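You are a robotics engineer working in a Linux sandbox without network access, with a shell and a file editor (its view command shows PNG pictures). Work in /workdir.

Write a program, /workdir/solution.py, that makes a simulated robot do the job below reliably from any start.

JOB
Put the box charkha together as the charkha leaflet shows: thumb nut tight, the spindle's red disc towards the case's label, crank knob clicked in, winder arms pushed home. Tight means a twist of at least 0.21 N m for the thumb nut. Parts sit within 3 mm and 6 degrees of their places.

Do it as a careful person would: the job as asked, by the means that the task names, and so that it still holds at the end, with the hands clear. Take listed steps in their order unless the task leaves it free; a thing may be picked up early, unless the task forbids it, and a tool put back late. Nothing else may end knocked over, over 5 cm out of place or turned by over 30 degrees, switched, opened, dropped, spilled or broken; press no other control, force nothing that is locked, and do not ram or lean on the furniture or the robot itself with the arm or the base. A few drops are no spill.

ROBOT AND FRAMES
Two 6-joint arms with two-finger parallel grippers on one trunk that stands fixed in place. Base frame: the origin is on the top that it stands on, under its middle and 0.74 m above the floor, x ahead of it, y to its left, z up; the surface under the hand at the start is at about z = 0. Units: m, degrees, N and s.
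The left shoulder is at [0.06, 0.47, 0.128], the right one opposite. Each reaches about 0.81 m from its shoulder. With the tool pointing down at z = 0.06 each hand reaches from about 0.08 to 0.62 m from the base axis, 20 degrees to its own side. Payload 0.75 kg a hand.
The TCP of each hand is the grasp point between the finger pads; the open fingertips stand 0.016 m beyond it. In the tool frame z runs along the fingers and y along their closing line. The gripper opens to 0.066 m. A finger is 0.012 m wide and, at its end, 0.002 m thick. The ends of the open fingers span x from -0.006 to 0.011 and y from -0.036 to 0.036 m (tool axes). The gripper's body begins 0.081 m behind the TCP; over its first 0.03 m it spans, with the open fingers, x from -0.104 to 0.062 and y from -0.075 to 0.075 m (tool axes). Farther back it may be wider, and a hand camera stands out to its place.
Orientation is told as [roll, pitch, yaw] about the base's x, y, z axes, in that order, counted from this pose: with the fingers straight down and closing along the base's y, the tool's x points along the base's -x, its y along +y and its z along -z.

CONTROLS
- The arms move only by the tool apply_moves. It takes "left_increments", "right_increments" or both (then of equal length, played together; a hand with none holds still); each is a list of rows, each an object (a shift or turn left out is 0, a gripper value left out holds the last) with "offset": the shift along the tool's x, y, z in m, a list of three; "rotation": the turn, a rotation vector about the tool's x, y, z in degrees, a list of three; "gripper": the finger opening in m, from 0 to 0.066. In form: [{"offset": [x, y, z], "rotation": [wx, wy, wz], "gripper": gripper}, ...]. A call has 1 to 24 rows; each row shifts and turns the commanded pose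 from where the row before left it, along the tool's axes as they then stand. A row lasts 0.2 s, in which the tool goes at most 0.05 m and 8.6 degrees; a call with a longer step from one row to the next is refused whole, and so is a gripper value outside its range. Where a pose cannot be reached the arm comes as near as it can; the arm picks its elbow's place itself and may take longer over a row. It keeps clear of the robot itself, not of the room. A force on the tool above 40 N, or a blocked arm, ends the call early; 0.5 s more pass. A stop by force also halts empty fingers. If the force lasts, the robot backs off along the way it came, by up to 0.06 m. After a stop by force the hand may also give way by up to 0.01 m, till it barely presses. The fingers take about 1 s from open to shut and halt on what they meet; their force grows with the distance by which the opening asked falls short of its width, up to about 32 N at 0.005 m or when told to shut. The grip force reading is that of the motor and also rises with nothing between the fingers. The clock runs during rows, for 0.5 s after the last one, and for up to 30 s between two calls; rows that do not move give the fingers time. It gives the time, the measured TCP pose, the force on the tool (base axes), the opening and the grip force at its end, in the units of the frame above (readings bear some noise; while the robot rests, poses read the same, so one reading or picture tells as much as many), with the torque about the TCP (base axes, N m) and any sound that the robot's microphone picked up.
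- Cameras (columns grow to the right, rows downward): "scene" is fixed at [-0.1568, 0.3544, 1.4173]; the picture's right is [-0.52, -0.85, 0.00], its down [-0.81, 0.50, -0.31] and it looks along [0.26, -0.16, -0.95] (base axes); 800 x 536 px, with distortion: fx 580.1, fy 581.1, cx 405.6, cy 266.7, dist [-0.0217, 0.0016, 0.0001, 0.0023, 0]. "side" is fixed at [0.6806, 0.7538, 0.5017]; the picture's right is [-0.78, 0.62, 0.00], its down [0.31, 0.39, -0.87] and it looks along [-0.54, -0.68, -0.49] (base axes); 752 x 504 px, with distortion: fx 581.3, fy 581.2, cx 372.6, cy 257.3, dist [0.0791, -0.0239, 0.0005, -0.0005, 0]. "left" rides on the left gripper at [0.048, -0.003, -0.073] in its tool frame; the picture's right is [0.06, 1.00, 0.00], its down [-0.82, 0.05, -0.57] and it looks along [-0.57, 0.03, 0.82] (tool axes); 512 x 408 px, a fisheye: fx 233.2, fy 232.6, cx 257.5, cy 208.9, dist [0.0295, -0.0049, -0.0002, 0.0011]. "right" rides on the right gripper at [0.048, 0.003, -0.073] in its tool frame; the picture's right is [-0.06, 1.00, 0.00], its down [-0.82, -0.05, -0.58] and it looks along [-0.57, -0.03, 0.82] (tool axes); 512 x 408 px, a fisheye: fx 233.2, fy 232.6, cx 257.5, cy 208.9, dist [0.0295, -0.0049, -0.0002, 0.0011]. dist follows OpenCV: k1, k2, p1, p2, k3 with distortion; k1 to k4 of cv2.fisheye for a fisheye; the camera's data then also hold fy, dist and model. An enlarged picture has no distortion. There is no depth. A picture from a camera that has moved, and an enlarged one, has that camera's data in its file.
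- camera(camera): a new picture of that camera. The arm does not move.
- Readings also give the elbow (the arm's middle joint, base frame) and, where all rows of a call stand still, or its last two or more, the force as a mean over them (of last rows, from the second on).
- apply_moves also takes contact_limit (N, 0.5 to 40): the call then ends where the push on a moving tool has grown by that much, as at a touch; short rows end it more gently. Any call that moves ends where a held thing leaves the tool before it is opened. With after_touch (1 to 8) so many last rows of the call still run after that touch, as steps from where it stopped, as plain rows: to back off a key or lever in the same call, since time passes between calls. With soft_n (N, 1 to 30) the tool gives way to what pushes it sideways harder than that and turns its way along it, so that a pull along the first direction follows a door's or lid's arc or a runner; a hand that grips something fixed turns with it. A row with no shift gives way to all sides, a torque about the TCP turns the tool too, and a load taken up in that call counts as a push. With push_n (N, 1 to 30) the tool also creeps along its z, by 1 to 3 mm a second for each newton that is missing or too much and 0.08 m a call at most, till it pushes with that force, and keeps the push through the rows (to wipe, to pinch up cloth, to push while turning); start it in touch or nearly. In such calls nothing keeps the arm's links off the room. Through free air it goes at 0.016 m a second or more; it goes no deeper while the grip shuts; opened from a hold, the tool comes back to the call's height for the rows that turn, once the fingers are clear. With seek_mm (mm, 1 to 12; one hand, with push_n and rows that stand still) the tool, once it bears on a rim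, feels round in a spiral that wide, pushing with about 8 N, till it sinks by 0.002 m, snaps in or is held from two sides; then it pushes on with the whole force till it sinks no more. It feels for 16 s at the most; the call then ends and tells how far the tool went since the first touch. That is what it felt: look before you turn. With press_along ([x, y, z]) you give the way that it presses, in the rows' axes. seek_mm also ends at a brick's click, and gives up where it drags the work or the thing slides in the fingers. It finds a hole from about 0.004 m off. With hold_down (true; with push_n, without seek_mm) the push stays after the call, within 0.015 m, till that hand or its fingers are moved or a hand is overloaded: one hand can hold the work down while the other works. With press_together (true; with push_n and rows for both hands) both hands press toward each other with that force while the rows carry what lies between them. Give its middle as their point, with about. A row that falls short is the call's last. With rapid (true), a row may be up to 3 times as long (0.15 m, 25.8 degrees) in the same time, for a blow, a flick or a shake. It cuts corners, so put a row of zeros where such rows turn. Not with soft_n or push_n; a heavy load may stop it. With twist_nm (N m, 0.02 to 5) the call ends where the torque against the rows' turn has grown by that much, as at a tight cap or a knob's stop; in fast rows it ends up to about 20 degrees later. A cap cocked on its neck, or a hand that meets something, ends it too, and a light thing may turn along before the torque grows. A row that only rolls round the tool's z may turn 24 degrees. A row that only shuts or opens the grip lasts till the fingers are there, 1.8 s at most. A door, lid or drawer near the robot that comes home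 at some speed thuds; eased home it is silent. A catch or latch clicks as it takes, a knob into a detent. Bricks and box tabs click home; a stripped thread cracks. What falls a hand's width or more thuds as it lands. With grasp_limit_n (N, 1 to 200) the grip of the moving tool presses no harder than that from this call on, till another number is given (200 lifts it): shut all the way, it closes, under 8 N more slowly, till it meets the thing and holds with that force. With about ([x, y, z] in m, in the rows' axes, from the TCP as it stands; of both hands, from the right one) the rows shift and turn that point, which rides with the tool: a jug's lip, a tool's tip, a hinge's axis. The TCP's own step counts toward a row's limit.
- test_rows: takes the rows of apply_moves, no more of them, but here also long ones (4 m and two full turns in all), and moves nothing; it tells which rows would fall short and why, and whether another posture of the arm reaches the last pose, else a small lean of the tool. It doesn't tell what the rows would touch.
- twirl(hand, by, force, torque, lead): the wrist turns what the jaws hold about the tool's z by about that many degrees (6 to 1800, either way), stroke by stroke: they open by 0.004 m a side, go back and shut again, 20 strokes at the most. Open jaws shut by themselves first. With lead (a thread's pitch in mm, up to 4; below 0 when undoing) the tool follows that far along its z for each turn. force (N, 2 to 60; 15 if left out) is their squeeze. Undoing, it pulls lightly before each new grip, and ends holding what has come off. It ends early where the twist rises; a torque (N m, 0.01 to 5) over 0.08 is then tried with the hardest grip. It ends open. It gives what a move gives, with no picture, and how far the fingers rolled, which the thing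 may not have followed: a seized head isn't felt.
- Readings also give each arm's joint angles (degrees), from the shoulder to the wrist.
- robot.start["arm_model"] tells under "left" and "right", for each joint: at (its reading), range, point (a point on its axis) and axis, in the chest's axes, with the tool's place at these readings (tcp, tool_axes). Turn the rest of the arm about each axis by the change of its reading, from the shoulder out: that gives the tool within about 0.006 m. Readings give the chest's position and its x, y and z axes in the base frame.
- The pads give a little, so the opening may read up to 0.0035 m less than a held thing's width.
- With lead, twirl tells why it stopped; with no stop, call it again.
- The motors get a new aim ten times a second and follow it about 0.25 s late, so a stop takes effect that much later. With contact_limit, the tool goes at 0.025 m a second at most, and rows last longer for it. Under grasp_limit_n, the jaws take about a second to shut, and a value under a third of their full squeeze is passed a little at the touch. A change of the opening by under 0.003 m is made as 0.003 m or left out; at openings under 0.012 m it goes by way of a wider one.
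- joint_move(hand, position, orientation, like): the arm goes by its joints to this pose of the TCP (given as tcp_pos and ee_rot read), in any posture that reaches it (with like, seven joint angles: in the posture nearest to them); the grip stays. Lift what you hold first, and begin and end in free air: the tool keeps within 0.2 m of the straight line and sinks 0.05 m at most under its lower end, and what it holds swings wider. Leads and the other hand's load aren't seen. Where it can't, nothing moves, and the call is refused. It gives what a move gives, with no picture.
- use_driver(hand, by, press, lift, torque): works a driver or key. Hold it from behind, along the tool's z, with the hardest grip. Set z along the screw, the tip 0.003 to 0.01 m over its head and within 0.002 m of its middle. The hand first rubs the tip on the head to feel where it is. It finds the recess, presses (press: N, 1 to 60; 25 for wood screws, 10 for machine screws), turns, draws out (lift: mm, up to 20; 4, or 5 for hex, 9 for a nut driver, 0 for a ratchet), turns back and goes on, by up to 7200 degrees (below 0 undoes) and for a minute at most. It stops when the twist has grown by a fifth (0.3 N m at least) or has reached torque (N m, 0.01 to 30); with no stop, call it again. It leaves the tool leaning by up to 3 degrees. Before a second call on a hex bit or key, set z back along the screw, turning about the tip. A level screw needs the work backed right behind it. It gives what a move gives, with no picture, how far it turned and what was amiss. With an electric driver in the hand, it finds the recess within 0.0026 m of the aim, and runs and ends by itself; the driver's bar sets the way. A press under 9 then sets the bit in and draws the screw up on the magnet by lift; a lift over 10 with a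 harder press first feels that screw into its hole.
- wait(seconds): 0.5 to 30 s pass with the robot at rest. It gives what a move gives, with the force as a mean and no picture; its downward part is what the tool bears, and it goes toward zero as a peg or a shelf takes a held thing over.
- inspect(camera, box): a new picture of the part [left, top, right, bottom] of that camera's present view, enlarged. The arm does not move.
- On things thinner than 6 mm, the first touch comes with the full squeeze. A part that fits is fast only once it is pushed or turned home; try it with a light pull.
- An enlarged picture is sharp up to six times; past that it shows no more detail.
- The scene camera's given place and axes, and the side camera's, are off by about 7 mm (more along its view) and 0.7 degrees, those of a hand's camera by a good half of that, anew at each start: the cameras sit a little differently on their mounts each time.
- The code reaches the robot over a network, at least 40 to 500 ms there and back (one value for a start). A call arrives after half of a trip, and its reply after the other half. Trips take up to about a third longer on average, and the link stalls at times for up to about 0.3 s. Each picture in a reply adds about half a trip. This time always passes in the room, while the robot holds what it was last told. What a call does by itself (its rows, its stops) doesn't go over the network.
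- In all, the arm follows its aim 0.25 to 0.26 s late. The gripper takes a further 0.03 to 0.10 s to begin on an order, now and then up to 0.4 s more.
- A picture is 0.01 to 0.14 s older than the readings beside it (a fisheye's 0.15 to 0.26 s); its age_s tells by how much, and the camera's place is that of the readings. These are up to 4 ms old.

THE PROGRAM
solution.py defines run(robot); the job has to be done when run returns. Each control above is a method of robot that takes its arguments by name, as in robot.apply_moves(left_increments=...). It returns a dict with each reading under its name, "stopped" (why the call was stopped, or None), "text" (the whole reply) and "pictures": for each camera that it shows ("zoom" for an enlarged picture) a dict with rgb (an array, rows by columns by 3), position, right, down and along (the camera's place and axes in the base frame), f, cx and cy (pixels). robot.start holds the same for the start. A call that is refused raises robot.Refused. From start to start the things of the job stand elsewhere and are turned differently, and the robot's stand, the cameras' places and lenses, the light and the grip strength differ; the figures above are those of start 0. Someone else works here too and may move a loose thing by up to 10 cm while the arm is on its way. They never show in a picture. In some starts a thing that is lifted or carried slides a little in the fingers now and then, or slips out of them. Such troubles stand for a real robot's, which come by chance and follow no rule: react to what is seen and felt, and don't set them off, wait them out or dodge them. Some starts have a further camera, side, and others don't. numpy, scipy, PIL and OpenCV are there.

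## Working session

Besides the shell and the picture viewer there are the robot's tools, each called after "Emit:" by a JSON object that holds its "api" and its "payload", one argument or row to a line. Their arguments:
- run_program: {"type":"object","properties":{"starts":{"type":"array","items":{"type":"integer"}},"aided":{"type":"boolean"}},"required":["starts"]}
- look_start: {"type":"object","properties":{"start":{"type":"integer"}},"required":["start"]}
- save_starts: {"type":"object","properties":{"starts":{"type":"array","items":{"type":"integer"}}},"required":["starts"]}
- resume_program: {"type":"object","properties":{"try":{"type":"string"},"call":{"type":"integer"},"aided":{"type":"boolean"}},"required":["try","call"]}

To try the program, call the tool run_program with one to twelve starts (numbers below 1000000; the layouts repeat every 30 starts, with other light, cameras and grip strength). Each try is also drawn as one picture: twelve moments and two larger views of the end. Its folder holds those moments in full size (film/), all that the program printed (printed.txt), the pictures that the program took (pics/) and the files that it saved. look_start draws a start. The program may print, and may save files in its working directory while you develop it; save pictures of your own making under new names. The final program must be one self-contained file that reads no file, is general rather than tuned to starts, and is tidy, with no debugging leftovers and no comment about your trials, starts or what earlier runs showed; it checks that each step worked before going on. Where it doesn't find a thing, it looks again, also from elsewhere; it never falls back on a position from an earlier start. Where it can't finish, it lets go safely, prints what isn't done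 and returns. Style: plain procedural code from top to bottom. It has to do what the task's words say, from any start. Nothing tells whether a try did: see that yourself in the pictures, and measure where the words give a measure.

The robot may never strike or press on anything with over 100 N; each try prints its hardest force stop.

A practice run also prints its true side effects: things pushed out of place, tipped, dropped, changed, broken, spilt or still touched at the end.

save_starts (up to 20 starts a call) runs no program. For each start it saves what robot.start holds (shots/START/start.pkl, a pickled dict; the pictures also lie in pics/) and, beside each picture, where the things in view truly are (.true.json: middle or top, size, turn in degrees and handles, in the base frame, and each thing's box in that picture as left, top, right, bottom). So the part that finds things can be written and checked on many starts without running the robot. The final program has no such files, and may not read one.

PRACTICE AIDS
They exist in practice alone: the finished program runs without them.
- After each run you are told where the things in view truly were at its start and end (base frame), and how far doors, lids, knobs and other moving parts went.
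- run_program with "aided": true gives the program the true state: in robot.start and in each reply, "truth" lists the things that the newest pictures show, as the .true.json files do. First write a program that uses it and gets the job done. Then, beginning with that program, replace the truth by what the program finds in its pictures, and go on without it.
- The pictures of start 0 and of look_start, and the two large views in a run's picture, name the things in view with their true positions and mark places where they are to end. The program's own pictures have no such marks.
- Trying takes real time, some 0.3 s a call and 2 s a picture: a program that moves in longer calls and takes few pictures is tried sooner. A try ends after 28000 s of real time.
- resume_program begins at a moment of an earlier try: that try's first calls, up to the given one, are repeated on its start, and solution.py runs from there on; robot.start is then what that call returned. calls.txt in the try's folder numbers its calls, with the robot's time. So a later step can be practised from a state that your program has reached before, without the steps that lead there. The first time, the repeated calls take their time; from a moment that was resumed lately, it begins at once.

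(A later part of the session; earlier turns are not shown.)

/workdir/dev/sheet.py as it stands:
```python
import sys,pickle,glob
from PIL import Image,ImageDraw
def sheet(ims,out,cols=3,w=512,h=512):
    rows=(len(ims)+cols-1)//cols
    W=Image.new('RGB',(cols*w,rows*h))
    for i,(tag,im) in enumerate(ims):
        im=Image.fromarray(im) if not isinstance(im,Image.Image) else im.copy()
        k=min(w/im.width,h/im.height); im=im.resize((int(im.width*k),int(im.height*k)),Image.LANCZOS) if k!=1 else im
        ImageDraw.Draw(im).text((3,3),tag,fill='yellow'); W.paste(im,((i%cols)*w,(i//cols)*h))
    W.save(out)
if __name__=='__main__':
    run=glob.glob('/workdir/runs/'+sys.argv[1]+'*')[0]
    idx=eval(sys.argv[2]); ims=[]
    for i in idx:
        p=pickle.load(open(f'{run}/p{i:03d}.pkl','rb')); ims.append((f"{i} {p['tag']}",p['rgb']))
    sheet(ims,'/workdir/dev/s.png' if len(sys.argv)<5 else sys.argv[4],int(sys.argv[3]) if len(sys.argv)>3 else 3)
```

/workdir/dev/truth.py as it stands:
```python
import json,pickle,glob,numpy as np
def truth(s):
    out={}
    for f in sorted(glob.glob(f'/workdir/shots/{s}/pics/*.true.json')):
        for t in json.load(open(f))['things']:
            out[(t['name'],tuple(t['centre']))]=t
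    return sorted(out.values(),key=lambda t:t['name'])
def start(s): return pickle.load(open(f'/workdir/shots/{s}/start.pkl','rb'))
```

```bash
cd /workdir && cat src/k_plan.py src/l_handle.py
```

```text
# ---------------------------------------------------------------- choosing grasps

ACROSS, ALONG, ENDS = (0, 1, 0), (1, 0, 0), (0, 0, 1)
# Where a part may be pinched: the point, the closing line, the width, and whether it can be fitted held so.
GRIPS = {
    "spindle holder": [((20, 0, 7), ACROSS, 58, True), ((-8, 0, 7), ACROSS, 58, False),
                       ((NOTCH_X, 25, 27), ALONG, 22, False), ((NOTCH_X, -25, 27), ALONG, 22, False)],
    "thumb nut": [((0, 0, 12), ACROSS, 27.7, True)],
    "spindle": [((0, 0, 8), ACROSS, 13.5, True)],
    "brass bush": [((0, 0, 7), ACROSS, 18, True)],
    "small wheel": [((0, 0, 34), ACROSS, 30.4, True)],
    "large wheel": [((0, 0, 22), ACROSS, 30.6, True)],
    "crank knob": [((0, 0, 30), ACROSS, 17.8, True), ((0, 0, 20.5), ENDS, 41, False)],
    "winder hub": [((0, 0, 28), ACROSS, 50, True)],
    "winder arm": [((14, 0, 7), ACROSS, 12.2, True), ((-25, 0, 7), ACROSS, 12.2, False),
                   *[((37, 0, 23), (np.cos(a), np.sin(a), 0), 8, False) for a in np.arange(6) * np.pi / 6]],
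}
REGRASP_COST = 1.2


def opening_for(width):
    return min(OPEN, round(width + 13))


@lru_cache(None)
def holds(kind):
    """The ways to hold a part: each grip from all sides and at several depths, as the part's pose in the tool."""
    found, pad_x = [], 0 if kind == "thumb nut" else 2
    for point, line, width, fits in GRIPS[kind]:
        for angle in np.arange(48 if line != ENDS else 1) * 7.5 * DEG:
            z = rot(np.multiply(line, angle)) @ (-UP if line != ENDS else ALONG)
            for y in (np.array(line, float), -np.array(line, float))[:1 if kind in ROUND and line != ENDS else 2]:
                R = np.c_[np.cross(y, z), y, z]
                for depth in (8, 5.5, 3.5, 1.5):
                    tool = pose(R, (point - R @ (pad_x, 0, 16 - depth)) * MM)
                    if gap_to(gripper(opening_for(width)), tool, skin_of(kind), 5 * MM) > 1.4 * MM:
                        found.append({"grip": inv(tool), "width": width, "cost": 0.06 * (8 - depth) + 0.3 * (not fits),
                                      "fits": fits and (kind != "thumb nut" or angle == 0)})
    return found


def spins(kind):
    count = 24 if kind in ROUND else 4 if kind == "winder hub" else 1
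    return [upright((0, 0, 0), k * 2 * np.pi / count) for k in range(count)]


def squared(kind, M):
    """The pose of a round part that lies on its side, rolled so that its y is level."""
    if kind not in ROUND or abs(M[2, 2]) > 0.9:
        return M
    return M @ upright((0, 0, 0), np.arctan2(M[2, 1], M[2, 0]))


def strain(q, M):
    """How awkward a pose of the tool is: leaning, stretched or near a joint's end."""
    near_end = np.clip(3 - np.minimum(q - LOWEST, HIGHEST - q) / LEEWAY, 0, 3)
    return (np.arccos(min(1, -M[2, 2])) / (42 * DEG)) ** 2 + 0.12 * (near_end ** 2).sum() + 0.02 * abs(q[5])


def robot_allows(arm, M, width):
    """Near the robot's own base and mast, ask it whether it would let the tool get there."""
    if norm(M[:2, 3] - arm["shoulder"][:2]) > 0.2 and norm(M[:2, 3]) > 0.14:
        return True
    way = [*np.linspace(arm["command"], aim(arm, shift(0.1, 0, 0.12) @ M), 7), aim(arm, shift(0, 0, 0.06) @ M), aim(arm, M)]
    poses = [links(arm, q)[2] for q in way]
    rows = [{"offset": s[:3].tolist(), "rotation": np.degrees(s[3:]).tolist(), "gripper": opening_for(width) * MM}
            for s in (untwist(inv(A) @ B) for A, B in zip(poses, poses[1:]))]
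    return "%d (" % len(rows) not in arm["robot"].test_rows(**{arm["name"] + "_increments": rows})["text"]


def spot(M, out=UP, stroke=0.0, **more):
    """A pose at which a part is taken or let go, and the way along which it is freed from there."""
    return {"pose": M, "out": out, "stroke": stroke, **more}


def site(thing, spots, least=3 * MM):
    """Spots for a part, in all the turns that look the same, with what stands round them."""
    kind, points = thing["kind"], obstacles(thing)
    near = np.any([(np.abs(points - s["pose"][:3, 3]) < 0.33).all(1) for s in spots], 0)
    options = [dict(s, pose=squared(kind, s["pose"]) @ S, spin=rotvec(S)[2], foot=lowest(MODELS[kind], s["pose"]))
               for s in spots for S in spins(kind)]
    return {"options": options, "points": points[near], "least": least, "known": {}}


def best_reach(arm, hold, place):
    """The easiest clear way to have that hold on the part at that site: (cost, the tool's pose, the spot)."""
    key = arm["name"], hold["grip"].tobytes()
    if key not in place["known"]:
        options, g, least = [], opening_for(hold["width"]), place["least"]
        tool, spare = inv(hold["grip"]), 1 if least > 2 * MM else 0.6
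        for s in place["options"]:
            M = s["pose"] @ tool
            if M[2, 2] < -0.25 and abs(M[2, 1]) < 0.15 and in_range(aim(arm, M), spare):
                free = shift(*s["out"] * (s["stroke"] + 15 * MM)) @ M
                q = aim(arm, free)
                if in_range(q, 0.8 * spare) and in_range(aim(arm, shift(0, 0, 25 * MM) @ free), 0.5 * spare):
                    options.append((strain(q, M) + s.get("keep_turn", 0) * abs(s["spin"]), len(options), M, q, s))
        best = (np.inf, None, None)
        for cost, _, M, q, s in sorted(options):
            if cost < best[0] and lowest(gripper(g), M) > s["foot"] + min(0.9 * MM, least):
                gap = arm_gap(arm, aim(arm, M), g, place["points"])
                gap = min(gap, arm_gap(arm, q, g, place["points"])) if gap > least else gap
                cost += 0.6 * max(0, 1 - gap / (7 * MM)) ** 2
                if gap > least and cost < best[0]:
                    best = (cost, M, s)
        place["known"][key] = best
    return place["known"][key]


def reachable(options, place):
    """Those of the (cost, arm, hold) that can be had at a site, with its cost added, the best first."""
    found = [(cost + best_reach(arm, hold, place)[0], arm, hold) for cost, arm, hold in options]
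    return sorted((f for f in found if f[0] < np.inf), key=lambda f: f[0])


def cheapest(options, place, limit=np.inf):
    """The first of these alone, if it costs less than the limit."""
    best = (limit, None, None)
    for cost, arm, hold in options:
        if cost < best[0]:
            best = min(best, (cost + best_reach(arm, hold, place)[0], arm, hold), key=lambda b: b[0])
    return best


def free_places(thing):
    """Places on the cloth or in the case where a part can be set down, each with the room round it."""
    case, kind = the("case")["pose"], thing["kind"]
    radius = norm((skin_of(kind) - middle_of(kind))[:, :2 + (kind in ("spindle", "crank knob"))], axis=1).max()
    points = obstacles(thing)
    inside = (np.abs(apply(inv(case), points)[:, :2]) < (0.182, 0.072)).all(1) & (points[:, 2] < (FLOOR + 1) * MM)
    places = [np.array([x, y, 0]) for x in np.arange(0.14, 0.5, 0.02) for y in np.arange(-0.3, 0.42, 0.02)]
    places = [p for p in places if (np.abs(apply(inv(case), p)[:2]) > (0.19, 0.08)).any()]
    places += [apply(case, np.array([x, y, FLOOR]) * MM) for x in range(-70, 180, 15) for y in range(-45, 46, 15)]
    room = cKDTree(points[~inside][:, :2]).query(np.array(places)[:, :2])[0] - radius
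    return [(p, r) for p, r in zip(places, room) if r > 12 * MM]


def stopovers(thing, first, second):
    """A few places, well apart, where one arm can set a part down for the other or for itself."""
    def awkward(place):
        p, room = place
        return (max(abs(norm(p - arm["shoulder"]) - 0.4) for arm in (first, second)) + 2 * max(0, 0.04 - room)
                + max(0, 0.22 - p[0]) + 0.1 * norm(p - thing["pose"][:3, 3]) + 2 * p[2])

    chosen = []
    for p, _ in sorted(free_places(thing), key=awkward):
        if len(chosen) < 6 and all(norm(p - c) > 0.05 for c in chosen):
            chosen.append(p)
    return chosen


def plan_carry(thing, seats):
    """How to take a part for one of its seats: (arm, hold, tool pose, a spot to take it anew from or None)."""
    kind, goal = thing["kind"], site(thing, seats)
    every = [(hold["cost"], arm, hold) for hold in holds(kind) for arm in arms.values()]
    finishing = reachable([e for e in every if e[2]["fits"]], goal)
    for least in (3 * MM, 0, -4 * MM):
        here = site(thing, [thing.get("stuck") or spot(thing["pose"])], least)
        usable = [(cost + 2 * sum(id(hold) == f for f in thing.get("failed", ())), arm, hold)
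                  for cost, arm, hold in reachable(every, here)]
        usable = [u for u in sorted(usable, key=lambda u: u[0])[:150] if robot_allows(u[1], best_reach(*u[1:], here)[1], u[2]["width"])]
        if usable:
            break
    if not usable or not finishing:
        raise Trouble("no hand can %s the %s" % ("place" if usable else "take", kind))
    best = (*cheapest([u for u in usable if u[2]["fits"]], goal), None)
    floor, stance = usable[0][0] + finishing[0][0] + REGRASP_COST, stances(kind)[0]
    pairs = [(a, b) for a in arms.values() for b in arms.values()
             if any(u[1] is a for u in usable) and any(f[1] is b for f in finishing)]
    places = [(rank, tuple(p)) for pair in pairs if best[0] > floor for rank, p in enumerate(stopovers(thing, *pair))]
    for rank, p in sorted(places):
        for yaw in np.arange(1 if kind in ROUND and stance[2, 2] > 0.9 else 12) * 30 * DEG:
            if best[0] > floor + 0.3 * rank:
                between = site(thing, [spot(upright(p, yaw) @ stance)])
                second = cheapest(finishing, between, best[0] - usable[0][0] - REGRASP_COST)
                first = second[1] and cheapest(usable, between, best[0] - second[0] - REGRASP_COST)
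                if first and first[1]:
                    best = (first[0] + second[0] + REGRASP_COST, *first[1:], best_reach(*first[1:], between)[2])
    cost, arm, hold, stopover = best
    if arm is None:
        raise Trouble("no grasp gets the %s to its place" % kind)
    note("plan", kind, cost, arm["name"], "goal" if stopover is None else stopover["pose"][:3, 3], "width", hold["width"], "depth", hold["cost"], "least", least / MM, "tilt", tilt_of(best_reach(arm, hold, here)[1] @ pose(DOWN)) / DEG)  #DBG
    return arm, hold, best_reach(arm, hold, here)[1], stopover


# ---------------------------------------------------------------- taking and putting down

PINCH = np.array([2, 0, 10]) * MM


def above(M, height, way=UP):
    return shift(*way * height) @ M


def place_of(thing):
    """Where a part is, on the table or in a hand."""
    for arm in arms.values():
        if arm["held"] is thing:
            return tool_pose(arm) @ thing["grip"]
    return thing["pose"]


def close_up(arm, kind, M, margin=16):
    return take_picture(arm, apply(M, skin_of(kind)), margin)


def look_closely(arm, thing):
    """Measure anew where a part lies. Returns how well it fits there."""
    kind, M = thing["kind"], thing["pose"]
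    rest(arm)
    view = close_up(arm, kind, M, 22)
    spread = loose(kind, M, np.array([3, 3, 1.5]) * MM, np.array([0.3, 0.3, 3]) * DEG)
    seen, score, _ = fit(MODELS[kind], M, [view], spread, solids(thing))
    note("  look", kind, score, (seen - M)[:3, 3] / MM, M[:3, :3] @ rotvec(inv(M) @ seen) / DEG)  #DBG
    record("look", kind, M, seen, score, [view], spread)  #DBG
    if score > 0.45:
        thing["pose"] = seen
    return score


def forget(thing):
    things[:] = [t for t in things if t is not thing]


def check_hold(arm):
    thing = arm["held"]
    if not max(0.3 * thing["width"], thing["width"] - 6) < arm["width"] < thing["width"] + 4:
        raise Trouble("the %s is not held as it should be" % thing["kind"])


def measure_grip(arm, doubt, views=()):
    """Fit the held part in the picture, to see how it sits in the fingers."""
    thing = arm["held"]
    kind, start = thing["kind"], place_of(thing)
    views = [*views, close_up(arm, kind, start)]
    K = inv(thing["grip"])
    R, shifts, turns = K[:3, :3], np.array([1.5, 0.6, 1.2]) * MM, np.array([0.6, 2.5, 1.2]) * DEG
    spread = doubt * np.block([[R * shifts, np.cross(apply(K, PINCH), R.T).T * turns], [0 * R, R * turns]])
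    seen, score, _ = fit(MODELS[kind], start, views, spread, solids())
    moved = inv(tool_pose(arm)) @ seen @ K
    note("  grip", kind, score, (apply(moved, PINCH) - PINCH) / MM, rotvec(moved) / DEG, "w", arm["width"])  #DBG
    record("grip", kind, start, seen, score, views, spread)  #DBG
    if score > 0.4:
        thing["grip"] = inv(tool_pose(arm)) @ seen
    return score


def pick(arm, thing, hold, M):
    """Come down on a part, measuring it on the way, and lift it."""
    free, planned = thing.get("stuck") or spot(None), thing["pose"]
    arm["opening"] = opening_for(hold["width"])
    travel(arm, above(M, 40 * MM))
    if look_closely(arm, thing) < 0.45:
        forget(thing)
        raise Trouble("the %s is not where it was" % thing["kind"])
    M = thing["pose"] @ inv(planned) @ M
    thing["failed"] = [*thing.get("failed", ()), id(hold)]
    settle(arm, above(M, 18 * MM), -UP, 1.2 * MM)
    move(arm, M, 4 * MM, above(M, 18 * MM))
    off = inv(M) @ tool_pose(arm)
    note("  at grasp", off[:3, 3] / MM, rotvec(off) / DEG)  #DBG
    if norm(off[:3, 3]) > 5 * MM:
        raise Trouble("the fingers do not get down to the %s" % thing["kind"])
    set_fingers(arm, 0)
    centred = np.eye(4)
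    centred[1, 3] = off[1, 3]
    thing.update(grip=centred @ inv(tool_pose(arm)) @ thing["pose"], width=hold["width"])
    arm["held"] = thing
    check_hold(arm)
    move(arm, above(tool_pose(arm), free["stroke"] + 20 * MM, free["out"]), 8 * MM)
    rest(arm)
    check_hold(arm)
    measure_grip(arm, 1)
    thing.pop("stuck", None)
    thing["failed"].pop()


def let_go(arm, lift=35 * MM):
    """Open the fingers and draw the hand straight up."""
    thing = arm["held"]
    thing["pose"] = place_of(thing)
    arm["held"] = None
    set_fingers(arm, opening_for(thing["width"]))
    move(arm, above(tool_pose(arm), lift), 6 * MM)
    renew_command(arm)


def reach_with_load(arm, spots):
    """The tool's pose, and the spot, for putting down what the hand holds."""
    thing = arm["held"]
    _, M, s = best_reach(arm, thing, site(thing, spots, -1 * MM))
    if M is None:
        raise Trouble("the %s sits badly in the fingers" % thing["kind"])
    return M, s


def set_down(arm, where):
    thing = arm["held"]
    M, where = reach_with_load(arm, [where])
    travel(arm, above(M, 22 * MM))
    rest(arm)
    check_hold(arm)
    measure_grip(arm, 1)
    M = where["pose"] @ inv(thing["grip"])
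    settle(arm, above(M, 10 * MM), -UP, 2 * MM)
    move(arm, above(M, -3 * MM), 3 * MM, above(M, 10 * MM))
    note("  set down", (tool_pose(arm) - M)[:3, 3] / MM)  #DBG
    let_go(arm)
    stance = where["pose"]
    thing["pose"] = shift(*(thing["pose"] - stance)[:2, 3], 0) @ stance
    thing["failed"] = []
    look_closely(arm, thing)


def fetch(kind, seats):
    """Get a part of this kind into a hand that can fit it, setting it down on the way if need be."""
    for _ in range(4):
        thing = min((t for t in of_kind(kind) if not t["fitted"]), key=lambda t: len(t.get("failed", ())))
        arm, hold, M, stopover = plan_carry(thing, seats)
        pick(arm, thing, hold, M)
        if stopover is None:
            return arm
        set_down(arm, stopover)
    raise Trouble("the %s does not get into the right hand" % kind)
```

```bash
cd /workdir && cat src/m_fitting.py src/n_steps.py
```

```text
# ---------------------------------------------------------------- fitting a part to its seat

def seat(base, R, p, stroke, way=UP, tip=(0, 0, 0), **more):
    """A spot given in mm in the frame of the thing that takes the part; tip is where the part meets it first."""
    return on_base({"base": base, "local": pose(R, np.multiply(p, MM)), "way": np.array(way, float), "stroke": stroke * MM,
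                    "tip": np.multiply(tip, MM), **more})


def on_base(s):
    """The seat, where its base is now believed to be."""
    M = s["base"]["pose"]
    return dict(s, pose=M @ s["local"], out=M[:3, :3] @ s["way"])


def mouth_of(s):
    return apply(s["pose"], s["tip"]) + s["out"] * s["stroke"]


def in_sight(scene, eye, points):
    to = np.reshape(points, (-1, 3)) - eye
    return cast(scene, eye, unit(to))[0] > norm(to, axis=1) - 4 * MM


def move_assembly(change):
    """The case has shifted, and all that is fitted with it."""
    for thing in things:
        if thing["fitted"] or thing["kind"] == "case":
            thing["pose"] = change @ thing["pose"]


def find_hole(wheel, view):
    """Turn the large wheel's pose to the dark spot of its crank hole. Returns whether that is to be seen."""
    angles = np.arange(0, 360, 0.4) * DEG
    middles = np.c_[np.cos(angles), np.sin(angles), 0 * angles] * CRANK_X + UP * DISC_TOP
    points = apply(wheel["pose"], (middles[:, None] + np.vstack([circle(r, 0, n=12) for r in (2.1, 4.2)])) * MM)
    u = pixels(view, apply(inv(view["pose"]), points))
    bright = read_at(cv2.GaussianBlur(toned(view)[..., 0], (0, 0), 1), u)
    seen = in_sight([*solids(), *view["hiders"]], view["pose"][:3, 3], points[:, 12::3]).reshape(-1, 4).all(1)
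    contrast = (np.percentile(bright[:, 12:], 20, axis=1) - bright[:, :12].mean(1)) * (seen & in_picture(view, u).all(1))
    k = contrast.argmax()
    note("  hole", float(contrast[k]), angles[k] / DEG, seen.mean())  #DBG
    if contrast[k] < 0.7:
        return False
    near = np.arange(k - 8, k + 9)
    angle = np.average(near, weights=np.maximum(contrast[near % len(angles)] - 0.5 * contrast[k], 0)) * angles[1]
    wheel["pose"] = wheel["pose"] @ pose(rot_z(angle))
    return True


def measure_case(views, doubt):
    case = the("case")
    M = case["pose"]
    for k in (doubt, doubt / 3) if doubt > 1 else (doubt,):
        spread = about_camera(views[0], M, 1.5 * MM * k, 0.3 * DEG * k)
        M, score, _ = fit(MODELS["case"], M, views, spread, solids(case))
    note("  case", score, (apply(M @ inv(case["pose"]), views[0]["tool"][:3, 3]) - views[0]["tool"][:3, 3]) / MM, rotvec(M @ inv(case["pose"])) / DEG)  #DBG
    record("case", "case", case["pose"], M, score, views, spread)  #DBG
    if score < 0.45:
        raise Trouble("the case is not seen clearly")
    move_assembly(M @ inv(case["pose"]))


def measure_part(thing, views, shifts, turns):
    """Fit a part of the assembly in the pictures. Returns how well it fits."""
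    kind, start = thing["kind"], thing["pose"]
    spread = loose(kind, start, np.multiply(shifts, MM), np.multiply(turns, DEG))
    M, score, _ = fit(MODELS[kind], start, views, spread, solids(thing))
    note("  part", kind, score, (M - start)[:3, 3] / MM, rotvec(M @ inv(start)) / DEG)  #DBG
    record("part", kind, start, M, score, views, spread)  #DBG
    if score > 0.35:
        thing["pose"] = M
    return score


def measure_base(arm, s, wide, doubt):
    """Where the thing that takes the part is, as this hand sees it just now."""
    base, mouth = s["base"], mouth_of(s)
    if base["kind"] == "case":
        near = in_sight(wide["hiders"], wide["pose"][:3, 3], mouth - 10 * MM * UP)[0]
        measure_case([wide, take_picture(arm, mouth[None])] if near else [wide], doubt)
        return
    measure_case([wide], doubt)
    zoom = close_up(arm, base["kind"], base["pose"])
    if measure_part(base, [wide, zoom], (0.7, 0.7, 0.5), (0.4, 0.4, 2 * doubt)) < 0.35:
        raise Trouble("the %s is not seen clearly" % base["kind"])
    if base["kind"] == "large wheel" and in_sight(wide["hiders"], wide["pose"][:3, 3], mouth)[0]:
        find_hole(base, take_picture(arm, mouth[None]))


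def peek(arm, M, s):
    """A pose over the seat from which the camera sees past the held part to the seat's mouth, if one is near."""
    hover = above(above(M, s["stroke"] + 15 * MM, s["out"]), 18 * MM)
    thing, aside = arm["held"], unit(-(hover[:3, :3] @ (arm["mount"][:3, 3] - PINCH)) * (1, 1, 0))
    round_mouth = mouth_of(s) + circle(5, 0, n=6) * MM
    for way in (0, 10, 20, 30):
        T = above(hover, way * MM, aside)
        if in_sight([(MODELS[thing["kind"]], T @ thing["grip"])], (T @ arm["mount"])[:3, 3], round_mouth).all() and in_range(
                aim(arm, T), 0.5) and arm_gap(arm, aim(arm, T), arm["width"], obstacles(), thing) > 5 * MM:
            return T
    return hover


def line_up(arm, seats):
    """Bring the held part before its seat, in line with it. Returns the tool's pose at the seat, and the seat."""
    thing = arm["held"]
    M, s = reach_with_load(arm, seats)
    s["local"] = inv(s["base"]["pose"]) @ s["pose"]
    travel(arm, peek(arm, M, s))
    for doubt in (3, 0.5, 0.5, 0.5):
        rest(arm)
        check_hold(arm)
        wide = take_picture(arm)
        if measure_grip(arm, min(doubt, 1.5), [wide]) < 0.3:
            raise Trouble("the %s is not seen clearly in the fingers" % thing["kind"])
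        wide["hiders"][1] = MODELS[thing["kind"]], place_of(thing)
        measure_base(arm, s, wide, doubt)
        s = on_base(s)
        M, before = s["pose"] @ inv(thing["grip"]), M
        change = (M - before)[:3, 3]
        note("  change", change / MM, rotvec(inv(before) @ M) / DEG)  #DBG
        if doubt < 1 and norm(change - s["out"] * (change @ s["out"])) < 0.8 * MM:
            break
        if doubt > 1:
            move(arm, above(M, s["stroke"] + 15 * MM, s["out"]))
        settle(arm, above(M, s["stroke"] + 5 * MM, s["out"]), -s["out"], 0.8 * MM)
    return M, s


def short_of(arm, M, s):
    return (tool_pose(arm) - M)[:3, 3] @ s["out"]


def slip_on(arm, M, s):
    """Run the part a little way onto its seat in one even move. Returns whether it went in."""
    start, depth = above(M, s["stroke"] + 5 * MM, s["out"]), 7 * MM
    approach(arm, start, -s["out"], beyond=5 * MM + depth)
    note("  slip on", (s["stroke"] - short_of(arm, M, s)) / MM, (tool_pose(arm) - M)[:3, 3] / MM, arm["force"])  #DBG
    return s["stroke"] - short_of(arm, M, s) > 3.5 * MM


def slide_home(arm, M, s, extra=3 * MM):
    """Lead the part on to its seat, with a light push at the end. Returns how far it stays short."""
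    move(arm, above(M, -extra, s["out"]), 4 * MM, above(M, short_of(arm, M, s), s["out"]))
    note("  home", short_of(arm, M, s) / MM, (tool_pose(arm) - M)[:3, 3] / MM, arm["force"])  #DBG
    return short_of(arm, M, s)


def lower_home(arm, M, s):
    if slide_home(arm, M, s) > 3 * MM:
        raise Trouble("the %s does not go down to its seat" % arm["held"]["kind"])


def grip_anew(arm, back):
    set_fingers(arm, 36, slack=False)
    roll(arm, -back)
    set_fingers(arm, 0, slack=False)
    check_hold(arm)


def screw_home(arm, M, s):
    """Run the nut down its thread with long strokes of the wrist, then tighten it."""
    slide_home(arm, M, s, -1.5 * MM)
    start, free = tool_pose(arm), []
    while not roll(arm, 160 * DEG - arm["command"][5], 14 * DEG, twist_nm=0.12):
        free.append(arm["torque"][2])
        if len(free) > 13:
            raise Trouble("the thumb nut does not come tight")
        grip_anew(arm, 320 * DEG)
    note("  run down", len(free), np.array(free), short_of(arm, M, s) / MM, (tool_pose(arm) - start)[:3, 3] / MM)  #DBG
    if arm["q"][5] > 70 * DEG:
        grip_anew(arm, 150 * DEG)
    twists, reached = [0.0], 0.0
    while reached < NUT_AIM and len(twists) < 22:
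        roll(arm, 3 * DEG)
        twists.append(arm["torque"][2] - np.median([*free, 0.08]))
        reached = max(reached, np.mean(twists[-2:]))
    note("  twists", np.array(twists), short_of(arm, M, s) / MM)  #DBG
    move_assembly(shift(*(tool_pose(arm) - start)[:2, 3], 0))
    if reached < NUT_LEAST:
        raise Trouble("the thumb nut takes only %.2f N m" % reached)


def push(arm, way, force, seconds=3.0):
    """Press along a way in the base frame. Returns whether a click was heard."""
    reply = play(arm, [arm["command"]] * int(seconds / 0.2), push_n=force, press_along=(way @ tool_pose(arm)[:3, :3]).tolist())
    note("  push", force, reply["stopped"], arm["force"], [t for t in reply["text"].split("\n") if not t.startswith(("left_", "right_", "chest", "time"))])  #DBG
    return "click" in reply["text"]


def push_home(arm, M, s):
    slide_home(arm, M, s)
    mark("before push")  #DBG
    for force in (5, 10, 15, 20, 25):
        clicked = push(arm, -s["out"], force)
        note("  pushed", short_of(arm, M, s) / MM, (tool_pose(arm) - M)[:3, 3] / MM)  #DBG
        if clicked or short_of(arm, M, s) < -3 * MM:
            break


def check_seated(arm, thing, s):
    """Look at a part that was let go, and count it as fitted if it sits where it should."""
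    rest(arm)
    wide = take_picture(arm)
    thing["pose"] = on_base(s)["pose"]
    thing["fitted"] = True
    measure_case([wide], 2)
    along = 0.7 + 1.5 * np.abs(s["out"])
    spin = 3 if thing["kind"] == "winder hub" else 0.7
    score = measure_part(thing, [wide, close_up(arm, thing["kind"], thing["pose"])], along, (0.7, 0.7, spin))
    off = inv(on_base(s)["pose"]) @ thing["pose"]
    note("SEATED", thing["kind"], score, off[:3, 3] / MM, rotvec(off) / DEG)  #DBG
    thing["seat"] = s


# ---------------------------------------------------------------- the steps of the leaflet

NUT_AIM, NUT_LEAST = 0.35, 0.25
STRAIGHT = np.eye(3)


def seats_for(kind):
    """Where the leaflet has the parts of a kind."""
    case = the("case")
    if kind == "spindle holder":
        return [seat(case, STRAIGHT, (STUD_X - HOLDER_HOLE, 0, FLOOR), STUD_TOP - FLOOR, tip=(HOLDER_HOLE, 0, 0))]
    if kind == "thumb nut":
        return [seat(case, STRAIGHT, (STUD_X, 0, FLOOR + 12), STUD_TOP - FLOOR - 12)]
    if kind == "spindle":
        return [seat(the("spindle holder"), rot_x(np.pi / 2), (NOTCH_X, 0, 35.3), 17)]
    if kind == "brass bush":
        return [seat(case, STRAIGHT, (x, 0, FLOOR), top - FLOOR) for x, top in ((TALL_X, TALL_TOP), (SHORT_X, SHORT_TOP))]
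    if kind == "small wheel":
        return [seat(case, STRAIGHT, (TALL_X, 0, FLOOR + 12), TALL_TOP - FLOOR - 12)]
    if kind == "large wheel":
        return [seat(case, rot_z(-45 * DEG), (SHORT_X, 0, FLOOR + 12), SHORT_TOP - FLOOR - 12, keep_turn=3)]
    if kind == "crank knob":
        return [seat(the("large wheel"), STRAIGHT, (CRANK_X, 0, DISC_TOP - 10), 10)]
    if kind == "winder hub":
        return [seat(case, STRAIGHT, (TALL_X, 0, FLOOR + 52), TALL_TOP - FLOOR - 52)]
    return [seat(the("winder hub"), R, R @ (51, 0, SOCKET_Z - 6), 18, R[:, 0], (-44, 0, 6))
            for R in (rot_z(k * np.pi / 2) for k in range(4))]


def free_seats(kind):
    taken = [t["seat"]["local"][:3, 3] for t in of_kind(kind) if t["fitted"]]
    return [s for s in seats_for(kind) if all(norm(s["local"][:3, 3] - p) > 0.02 for p in taken)]


def look_for_hole():
    wheel = the("large wheel")
    middle = wheel["pose"][:3, 3]
    for arm in sorted(arms.values(), key=lambda arm: norm(arm["shoulder"] - middle)):
        for distance in (0.2, 0.26):
            if look_at(arm, middle, distance):
                rest(arm)
                view = close_up(arm, "large wheel", wheel["pose"])
                if measure_part(wheel, [view], (3, 3, 1), (0.3, 0.3, 0.1)) > 0.35 and find_hole(wheel, view):
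                    return
    raise Trouble("the large wheel's hole is not to be seen")


def fit_one(kind):
    if kind in ("large wheel", "crank knob"):
        look_for_hole()
    arm = fetch(kind, free_seats(kind))
    mark("fetched " + kind)  #DBG
    thing = arm["held"]
    for attempt in range(4):
        M, s = line_up(arm, free_seats(kind))
        if slip_on(arm, M, s):
            break
        move(arm, above(M, s["stroke"] + 15 * MM, s["out"]))
    else:
        raise Trouble("the %s does not go on" % kind)
    {"thumb nut": screw_home, "crank knob": push_home, "winder arm": push_home}.get(kind, lower_home)(arm, M, s)
    let_go(arm)
    check_seated(arm, thing, s)
    mark("fitted " + kind)  #DBG


ORDER = ["spindle holder", "thumb nut", "spindle", "brass bush", "small wheel", "large wheel", "crank knob",
         "winder hub", "winder arm"]
```

```bash
cd /workdir && cat src/i_find.py; cat dev/lib.py dev/show.py dev/ed.py; ls runs start0 pics | head -120
```

```text
# ---------------------------------------------------------------- finding things on the cloth

HIDDEN, BARE, PALE, OTHER = range(4)
CELL = 4 * MM
GRID = np.stack(np.meshgrid(np.arange(-0.16, 0.84, CELL), np.arange(-0.72, 0.8, CELL), 0, indexing="ij"), -1)[:, :, 0]


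def shades(view):
    """Brightness, warmth and greenness of each pixel."""
    g = np.log(cv2.GaussianBlur(view["rgb"], (0, 0), 0.7).astype(np.float32) + 8)
    return np.stack([g.mean(2), g[..., 0] - g[..., 2], g[..., 1] - (g[..., 0] + g[..., 2]) / 2], 2)


def learn_cloth(arm, views):
    """The cloth is the bluest large surface that the camera sees past the fingers."""
    seen = np.vstack([shades(v)[:170:4, 100:412:4].reshape(-1, 3) for v in views])
    arm["cloth"] = np.median(seen[seen[:, 1] < np.percentile(seen[:, 1], 15) + 0.1], 0)


def grown(mask, by):
    return cv2.dilate(mask.astype(np.uint8), cv2.getStructuringElement(cv2.MORPH_ELLIPSE, (2 * by + 1,) * 2)) > 0


def covered_by(scene, view):
    """The pixels of a fisheye picture that these solids cover."""
    rays = arms[view["arm"]]["rays"][::2, ::2]
    depth = cast(scene, view["pose"][:3, 3], rays.reshape(-1, 3) @ view["pose"][:3, :3].T)[0]
    return (depth < 9).reshape(rays.shape[:2]).repeat(2, 0).repeat(2, 1)


def surfaces(view):
    """What each pixel shows: bare cloth, something pale, something else, or nothing that can be told."""
    if "surfaces" not in view:
        shade = shades(view) - arms[view["arm"]]["cloth"]
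        bright, warm, green = shade.transpose(2, 0, 1)
        like = (np.abs(warm) < 0.08) & (np.abs(green) < 0.05) & (np.abs(bright) < 0.5)
        bright -= np.median(bright[like]) if like.sum() > 3000 else 0
        out = np.where((bright > 0.2) & (warm < 0.45), PALE, OTHER).astype(np.uint8)
        out[(bright < -0.4) & (warm < 0.46)] = HIDDEN
        out[(warm + 0.3 * np.maximum(bright, 0) < 0.21) & (bright < 0.36) & (bright > -1.1) & (np.abs(green) < 0.07)] = BARE
        view["blind"] = grown(covered_by(view["hiders"], view), 5)
        view["blind"] |= ~in_picture(view, np.indices(out.shape)[::-1].transpose(1, 2, 0), 2)
        view["surfaces"], view["shade"] = np.where(view["blind"], HIDDEN, out).astype(np.uint8), shade
    return view["surfaces"]


def table_votes(views):
    """For each kind of surface and each cell of the table, in how many views it is seen there."""
    votes = np.zeros((4, *GRID.shape[:2]), np.float32)
    for view in views:
        u = pixels(view, apply(inv(view["pose"]), GRID)).astype(np.float32)
        seen = cv2.remap(surfaces(view), u[..., 0], u[..., 1], cv2.INTER_NEAREST)
        away = norm(GRID - view["pose"][:3, 3], axis=2) / view["pose"][2, 3]
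        votes += (seen == np.arange(4)[:, None, None]) * np.clip(3 - 1.4 * away, 0, 1)
    return votes


def guess_case(views):
    """Where a patch of the case's size and wood lies in a border of cloth."""
    votes = table_votes(views)
    wood = (votes[OTHER] - votes[BARE] - votes[PALE]) / (votes[1:].sum(0) + 0.5)
    cloth = votes[BARE] / (votes[1:].sum(0) + 0.5)
    offsets = np.indices((131, 131)).transpose(1, 2, 0) * CELL - 65 * CELL
    best = (-9, None)
    for yaw in np.arange(0, np.pi, 5 * DEG):
        beyond = (np.abs(offsets @ rot_z(yaw)[:2, :2]) - (0.19, 0.08)).max(2)
        inside, border = np.float32(beyond < 0), np.float32((beyond > 0.01) & (beyond < 0.035))
        score = cv2.filter2D(wood, -1, inside / inside.sum()) + cv2.filter2D(cloth, -1, border / border.sum())
        best = max(best, (score.max(), upright(GRID.reshape(-1, 3)[score.argmax()], yaw)), key=lambda b: b[0])
    return best[1] if best[0] > 0.9 else None


def map_strangers(views):
    """Points on what stands on the table besides the known things: low clutter, and leaflets that slope up."""
    votes = table_votes(views)
    seen = votes[1:].sum(0)
    known = np.zeros(seen.shape, bool)
    for thing in things:
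        if thing["kind"] != "strangers":
            cells = np.round((apply(thing["pose"], skin_of(thing["kind"])) - GRID[0, 0]) / CELL).astype(int)
            known[tuple(np.clip(cells[:, :2], 0, np.array(known.shape) - 1).T)] = True
    taken = (votes[BARE] < 0.15 * seen + 0.3) & ~grown(known, 3)
    taken = grown(~grown(~taken, 1), 1)
    ahead = np.r_[np.zeros(24), np.ones(25)][:, None] / 25
    paper = cv2.filter2D(np.float32(votes[PALE] >= 0.4 * seen), -1, ahead) > 0.3
    foot = (cv2.filter2D(np.float32(taken), -1, ahead) > 0.95) & paper & (GRID[..., 0] > 0.4)
    rise = 1.4 * CELL * np.cumsum(np.maximum.accumulate(foot, 0), 0)
    height = np.maximum(np.minimum(rise, 0.28), taken * np.where(seen > 0.3, 0.022, 0.06))
    height = cv2.dilate(height, np.ones((2, 2)))[::2, ::2]
    base = cv2.erode(height, np.ones((3, 3)))
    return np.vstack([(GRID[::2, ::2] + (height - drop)[..., None] * UP)[height - drop > base * (drop > 0)]
                      for drop in np.arange(0, 0.28, 0.012)])


def solids(*but):
    return [(MODELS[t["kind"]], t["pose"]) for t in things
            if t["kind"] in MODELS and not in_hand(t) and not any(t is b for b in but)]


def loose(kind, M, shifts, turns):
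    """The spread of a part that may be shifted along the base's axes and turned about them at its middle."""
    R = M[:3, :3].T
    return np.block([[R * shifts, np.cross(middle_of(kind), R.T).T * turns], [0 * R, R * turns]])


def blobs_in(view):
    """The patches of a picture that are not cloth and no known thing, each with the pixels round it."""
    kinds = surfaces(view)
    known = grown(covered_by(solids(), view), 3)
    count, labels, boxes, _ = cv2.connectedComponentsWithStats(np.uint8((kinds >= PALE) & ~known))
    rays, found = arms[view["arm"]]["rays"], []
    for k in range(1, count):
        x, y, w, h, area = boxes[k]
        pad = max(w, h) // 2 + 3
        step = 1 + (max(w, h) + 2 * pad) // 60
        part = np.s_[max(0, y - pad):y + h + pad, max(0, x - pad):x + w + pad]
        mask, cut = labels[part] == k, (view["blind"] | known)[part]
        rim = grown(mask, 1) & ~mask
        told = (~cut & (kinds[part] != HIDDEN))[::step, ::step]
        blob = {"view": view, "rays": rays[part][::step, ::step][told] @ view["pose"][:3, :3].T,
                "mask": mask[::step, ::step][told], "cut": cut[rim].mean(), "shade": np.median(view["shade"][part][mask], 0)}
        if 45 < area < 30000 and blob["cut"] < 0.5 and blob["mask"].sum() > 20:
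            blob["middle"] = unit(blob["rays"][blob["mask"]].mean(0))
            if blob["middle"][2] < -0.55:
                found.append(blob)
    return found


def match_shape(blob, kind, stance, floor):
    """The pose, in one stance, whose silhouette is most like the blob, and how much they overlap."""
    eye, rays, mask = blob["view"]["pose"][:3, 3], blob["rays"], blob["mask"]
    height = floor + apply(stance, middle_of(kind))[2]

    def on_plane(ray):
        return (eye + ray * (height - eye[2]) / ray[2]) * (1, 1, 0)

    best = (0, None)
    for yaw in np.arange(1 if kind in ROUND and abs(stance[2, 2]) > 0.999 else 24) * 15 * DEG:
        M = upright(on_plane(blob["middle"]) + floor * UP, yaw) @ stance
        hit = cast([(MODELS[kind], M)], eye, rays)[0] < 9
        if not 0.35 < hit.sum() / mask.sum() < 2:
            break
        M = shift(*on_plane(blob["middle"]) - on_plane(rays[hit].mean(0))) @ M
        hit = cast([(MODELS[kind], M)], eye, rays)[0] < 9
        best = max(best, ((hit & mask).sum() / (hit | mask).sum(), M), key=lambda b: b[0])
    return best


def colour_fits(kind, shade):
    bright, warm, green = shade
    if kind == "crank knob":
        return green < -0.17
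    if kind == "thumb nut":
        return warm < 0.55 and bright > -0.1
    if kind == "winder hub":
        return green < -0.03 and bright < 0.15
    return green > -0.03 if kind in ("spindle holder", "winder arm", "small wheel", "large wheel", "brass bush") else True


def best_views(views, kind, M, count=3):
    """The views in which a part at M is nearest and least hidden."""
    ranked = []
    for view in views:
        u = pixels(view, apply(inv(view["pose"]) @ M, skin_of(kind)[::9]))
        inside = in_picture(view, u)
        surfaces(view)
        share = (~view["blind"][tuple(u[inside].astype(int).T[::-1])]).sum() / len(u)
        if share > 0.6:
            ranked.append((norm(view["pose"][:3, 3] - M[:3, 3]) / share ** 2, len(ranked), view))
    return [view for _, _, view in sorted(ranked)[:count]]


def confirm(kind, M, views):
    """Fit a guess to the edges in the best views. Returns the mean score and pose."""
    others = solids()
    for turn in (8 * DEG, 2 * DEG):
        spread = loose(kind, M, np.array([2.5, 2.5, 0.3]) * MM, np.array([0.002, 0.002, turn]))
        fits = [fit(MODELS[kind], M, [view], spread, others) for view in best_views(views, kind, M)]
        if not fits:
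            return 0, M
        scores = np.array([f[1] for f in fits])
        M = M @ twist(np.average([untwist(inv(M) @ f[0]) for f in fits], 0, scores ** 4 + 1e-9))
    return scores.mean(), M


def find_parts(views, kinds, any_stance=False):
    """All that looks like one of these kinds and is not known yet, as (score, kind, pose), the best first."""
    blobs = sorted((b for v in views for b in blobs_in(v)), key=lambda b: b["middle"][2] + 2 * b["cut"])
    found = []
    for blob in blobs:
        eye = blob["view"]["pose"][:3, 3]
        sure = [(MODELS[kind], M) for score, kind, M in found if score > 0.62]
        if (cast(sure, eye, blob["rays"][blob["mask"]])[0] < 9).mean() > 0.3:
            continue
        guesses = [(*match_shape(blob, kind, stance, 0), kind) for kind in kinds if colour_fits(kind, blob["shade"])
                   for stance in stances(kind)[:None if any_stance else 1]]
        guesses = sorted((g for g in guesses if g[0] > 0.52), key=lambda g: -g[0])[:3]
        for overlap, M, kind in guesses:
            flips = (0,) if kind in ROUND and abs(M[2, 2]) > 0.999 else (0, np.pi)
            score, M = max((confirm(kind, about(apply(M, middle_of(kind)), rot_z(a)) @ M, views) for a in flips),
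                           key=lambda f: f[0])
            found.append((score * min(1, overlap + 0.2), kind, M))
    found.sort(key=lambda f: -f[0])
    centres = [apply(M, middle_of(kind)) for _, kind, M in found]
    return [f for k, f in enumerate(found) if f[0] > 0.4 and all(norm(c - centres[k]) > 0.02 for c in centres[:k])]


import glob,pickle,sys,json,time,os
exec(compile(''.join(open(f).read() for f in sorted(glob.glob('/workdir/src/*.py'))),'src','exec'))
from PIL import Image
from sheet import sheet
np.set_printoptions(precision=2,suppress=True,linewidth=200)
def note(*a): print(*[('%.2f'%x if isinstance(x,float) else x) for x in a])
def keep(v): pass
def rundir(r): return glob.glob(f'/workdir/runs/{r}')[0]
def views_of(run,idx=None):
    d=rundir(run); V=pickle.load(open(d+'/views.pkl','rb'))
    F=[f for f in sorted(glob.glob(d+'/pics/*.png')) if not os.path.basename(f).startswith('000_')]
    F=F[len(F)-len(V):] if len(F)>len(V)+1 else F
    out=[]
    for k in (range(len(V)) if idx is None else idx):
        V[k]['rgb']=np.array(Image.open(F[k]).convert('RGB')); out.append(V[k])
    return out
def draw(v,items,others=(),scale=1,gamma=.8):
    im=cv2.resize((255*(v['rgb']/255.)**gamma).astype(np.uint8),None,fx=scale,fy=scale,interpolation=cv2.INTER_CUBIC)
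    for k,(m,M) in enumerate(items):
        s=outline(m,M,v,[o for j,o in enumerate(items) if j!=k]+list(others),4/scale,1500)
        for p in (pixels(v,apply(inv(v['pose'])@M,s['X']))+.5)*scale-.5:
            x,y=int(round(p[0])),int(round(p[1])); im[y,x:x+2]=[(0,255,0),(0,255,255),(255,0,255)][k%3]
    return im
from truth import truth,start as start_of
def fake(run):
    V=views_of(run); arms.clear(); things.clear()
    for v in V:
        if v['arm'] not in arms and v.get('model')=='fisheye':
            arms[v['arm']]={'name':v['arm'],'shoulder':v['shoulder'],'errors':v['errors'].copy(),'mount':v['mount'],'sightings':[],'held':None,'rays':pixel_rays(v),'q':v['q'],'trim':np.zeros(6),'width':66,'opening':66}
    for v in V:
        v.setdefault('hand',[(seen_fingers(round(v['width'])),np.eye(4))]); aimed(v)
    return V
CASE={1:(.3,.18),6:(.3,.08)}
def true_case(s):
    c=[t for t in truth(s%30) if 'case' in t['name']]
    return upright([*(c[0]['centre'][:2] if c else CASE[s%30]),0],-np.pi/2)
S13=[0,1,6,9,14,15,17,21,26,29]
def calibrated(s):
    V=fake(f'013_start{s}'); E,C=pickle.load(open('/workdir/dev/cal13.pkl','rb'))[s]
    for h,(e,m) in E.items(): arms[h]['errors']=e; arms[h]['mount']=m
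    return [aimed(v) for v in V if v.get('model')=='fisheye' and v['width']>60],C
def true_things(s,C):
    K=C@inv(true_case(s)); out=[]
    for t in truth(s%30):
        if t['name'] not in MODELS or 'leaf' in t['name']: continue
        M=upright([*t['centre'][:2],0],t['yaw']*DEG)
        out.append((t['name'],K@M,t))
    return out

def stream(f):
    out=[]
    if os.path.exists(f):
        with open(f,'rb') as h:
            try:
                while True: out.append(pickle.load(h))
            except Exception: pass
    return out
def record(*a): pass
def load(run):
    d=rundir(run); V=stream(d+'/views.pks')
    F=[f for f in sorted(glob.glob(d+'/pics/*.png'),key=lambda f:int(os.path.basename(f).split('_')[0])) if not os.path.basename(f).startswith('000_')]
    F=F[len(F)-len(V):]
    for v,f in zip(V,F): v['file']=f
    return V,stream(d+'/fits.pks')
def ready(v):
    if 'rgb' not in v: v['rgb']=np.array(Image.open(v['file']).convert('RGB'))
    a={'errors':v['errors'],'shoulder':v['shoulder']}
    v['tool']=tool_pose(a,v['q']); v['pose']=v['tool']@v['mount']
    v['hand']=[(seen_fingers(round(v['width'])),np.eye(4))]+([(MODELS[v['held'][0]],v['held'][1])] if v['held'] else [])
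    v['hiders']=[(m,v['tool']@M) for m,M in v['hand']]
    return v
def others_of(v,kind,M):
    return [(MODELS[k],P) for k,P,f in v['things'] if not (k==kind.replace('wheel with hole','large wheel') and norm(P[:3,3]-M[:3,3])<.012)]
# show.py RUN "[picture numbers]" [cols] [size]: pictures with the fits that used them
from lib import *
ims=[]
for spec in sys.argv[1].split('+'):
  run,idx=spec.split(':')
  V,F=load(run)
  for n in eval(idx):
    v=ready(V[n]); fs=[f for f in F if v['n'] in f['views']]
    items=[(MODELS[f['kind']],f['M']) for f in fs]
    o=others_of(v,fs[-1]['kind'],fs[-1]['start']) if fs else []
    ims.append(('%s %d '%(run,v['n'])+' '.join('%s %.2f'%(f['tag'],f['score']) for f in fs),draw(v,items,o) if 'RAW' not in os.environ else v['rgb']))
c=int(sys.argv[2]) if len(sys.argv)>2 else 3; w=int(sys.argv[3]) if len(sys.argv)>3 else 512
sheet(ims,'/workdir/dev/s.png',min(c,len(ims)),w,w)
def sub(f,a,b,n=1):
    f='/workdir/'+f if '/' in f else [x for x in __import__('glob').glob('/workdir/src/'+f+'*')][0]
    s=open(f).read(); assert a in s,(f,a); open(f,'w').write(s.replace(a,b) if n==0 else s.replace(a,b,n))
pics:

runs:
003_start0
004_start0
005_start1
005_start6
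006_start0
007_start0
007_start2
007_start3
007_start5
008_start19
008_start22
008_start7
009_start19
009_start7
010_start0
010_start1
011_start0
012_start0
013_start0
013_start1
013_start14
013_start15
013_start17
013_start21
013_start26
013_start29
013_start6
013_start9
014_start18
014_start28
015_start21
015_start28
016_start28
017_start28
018_start28
019_start14
019_start21
019_start28
020_start14
020_start19
020_start21
020_start28

start0:
pics
```

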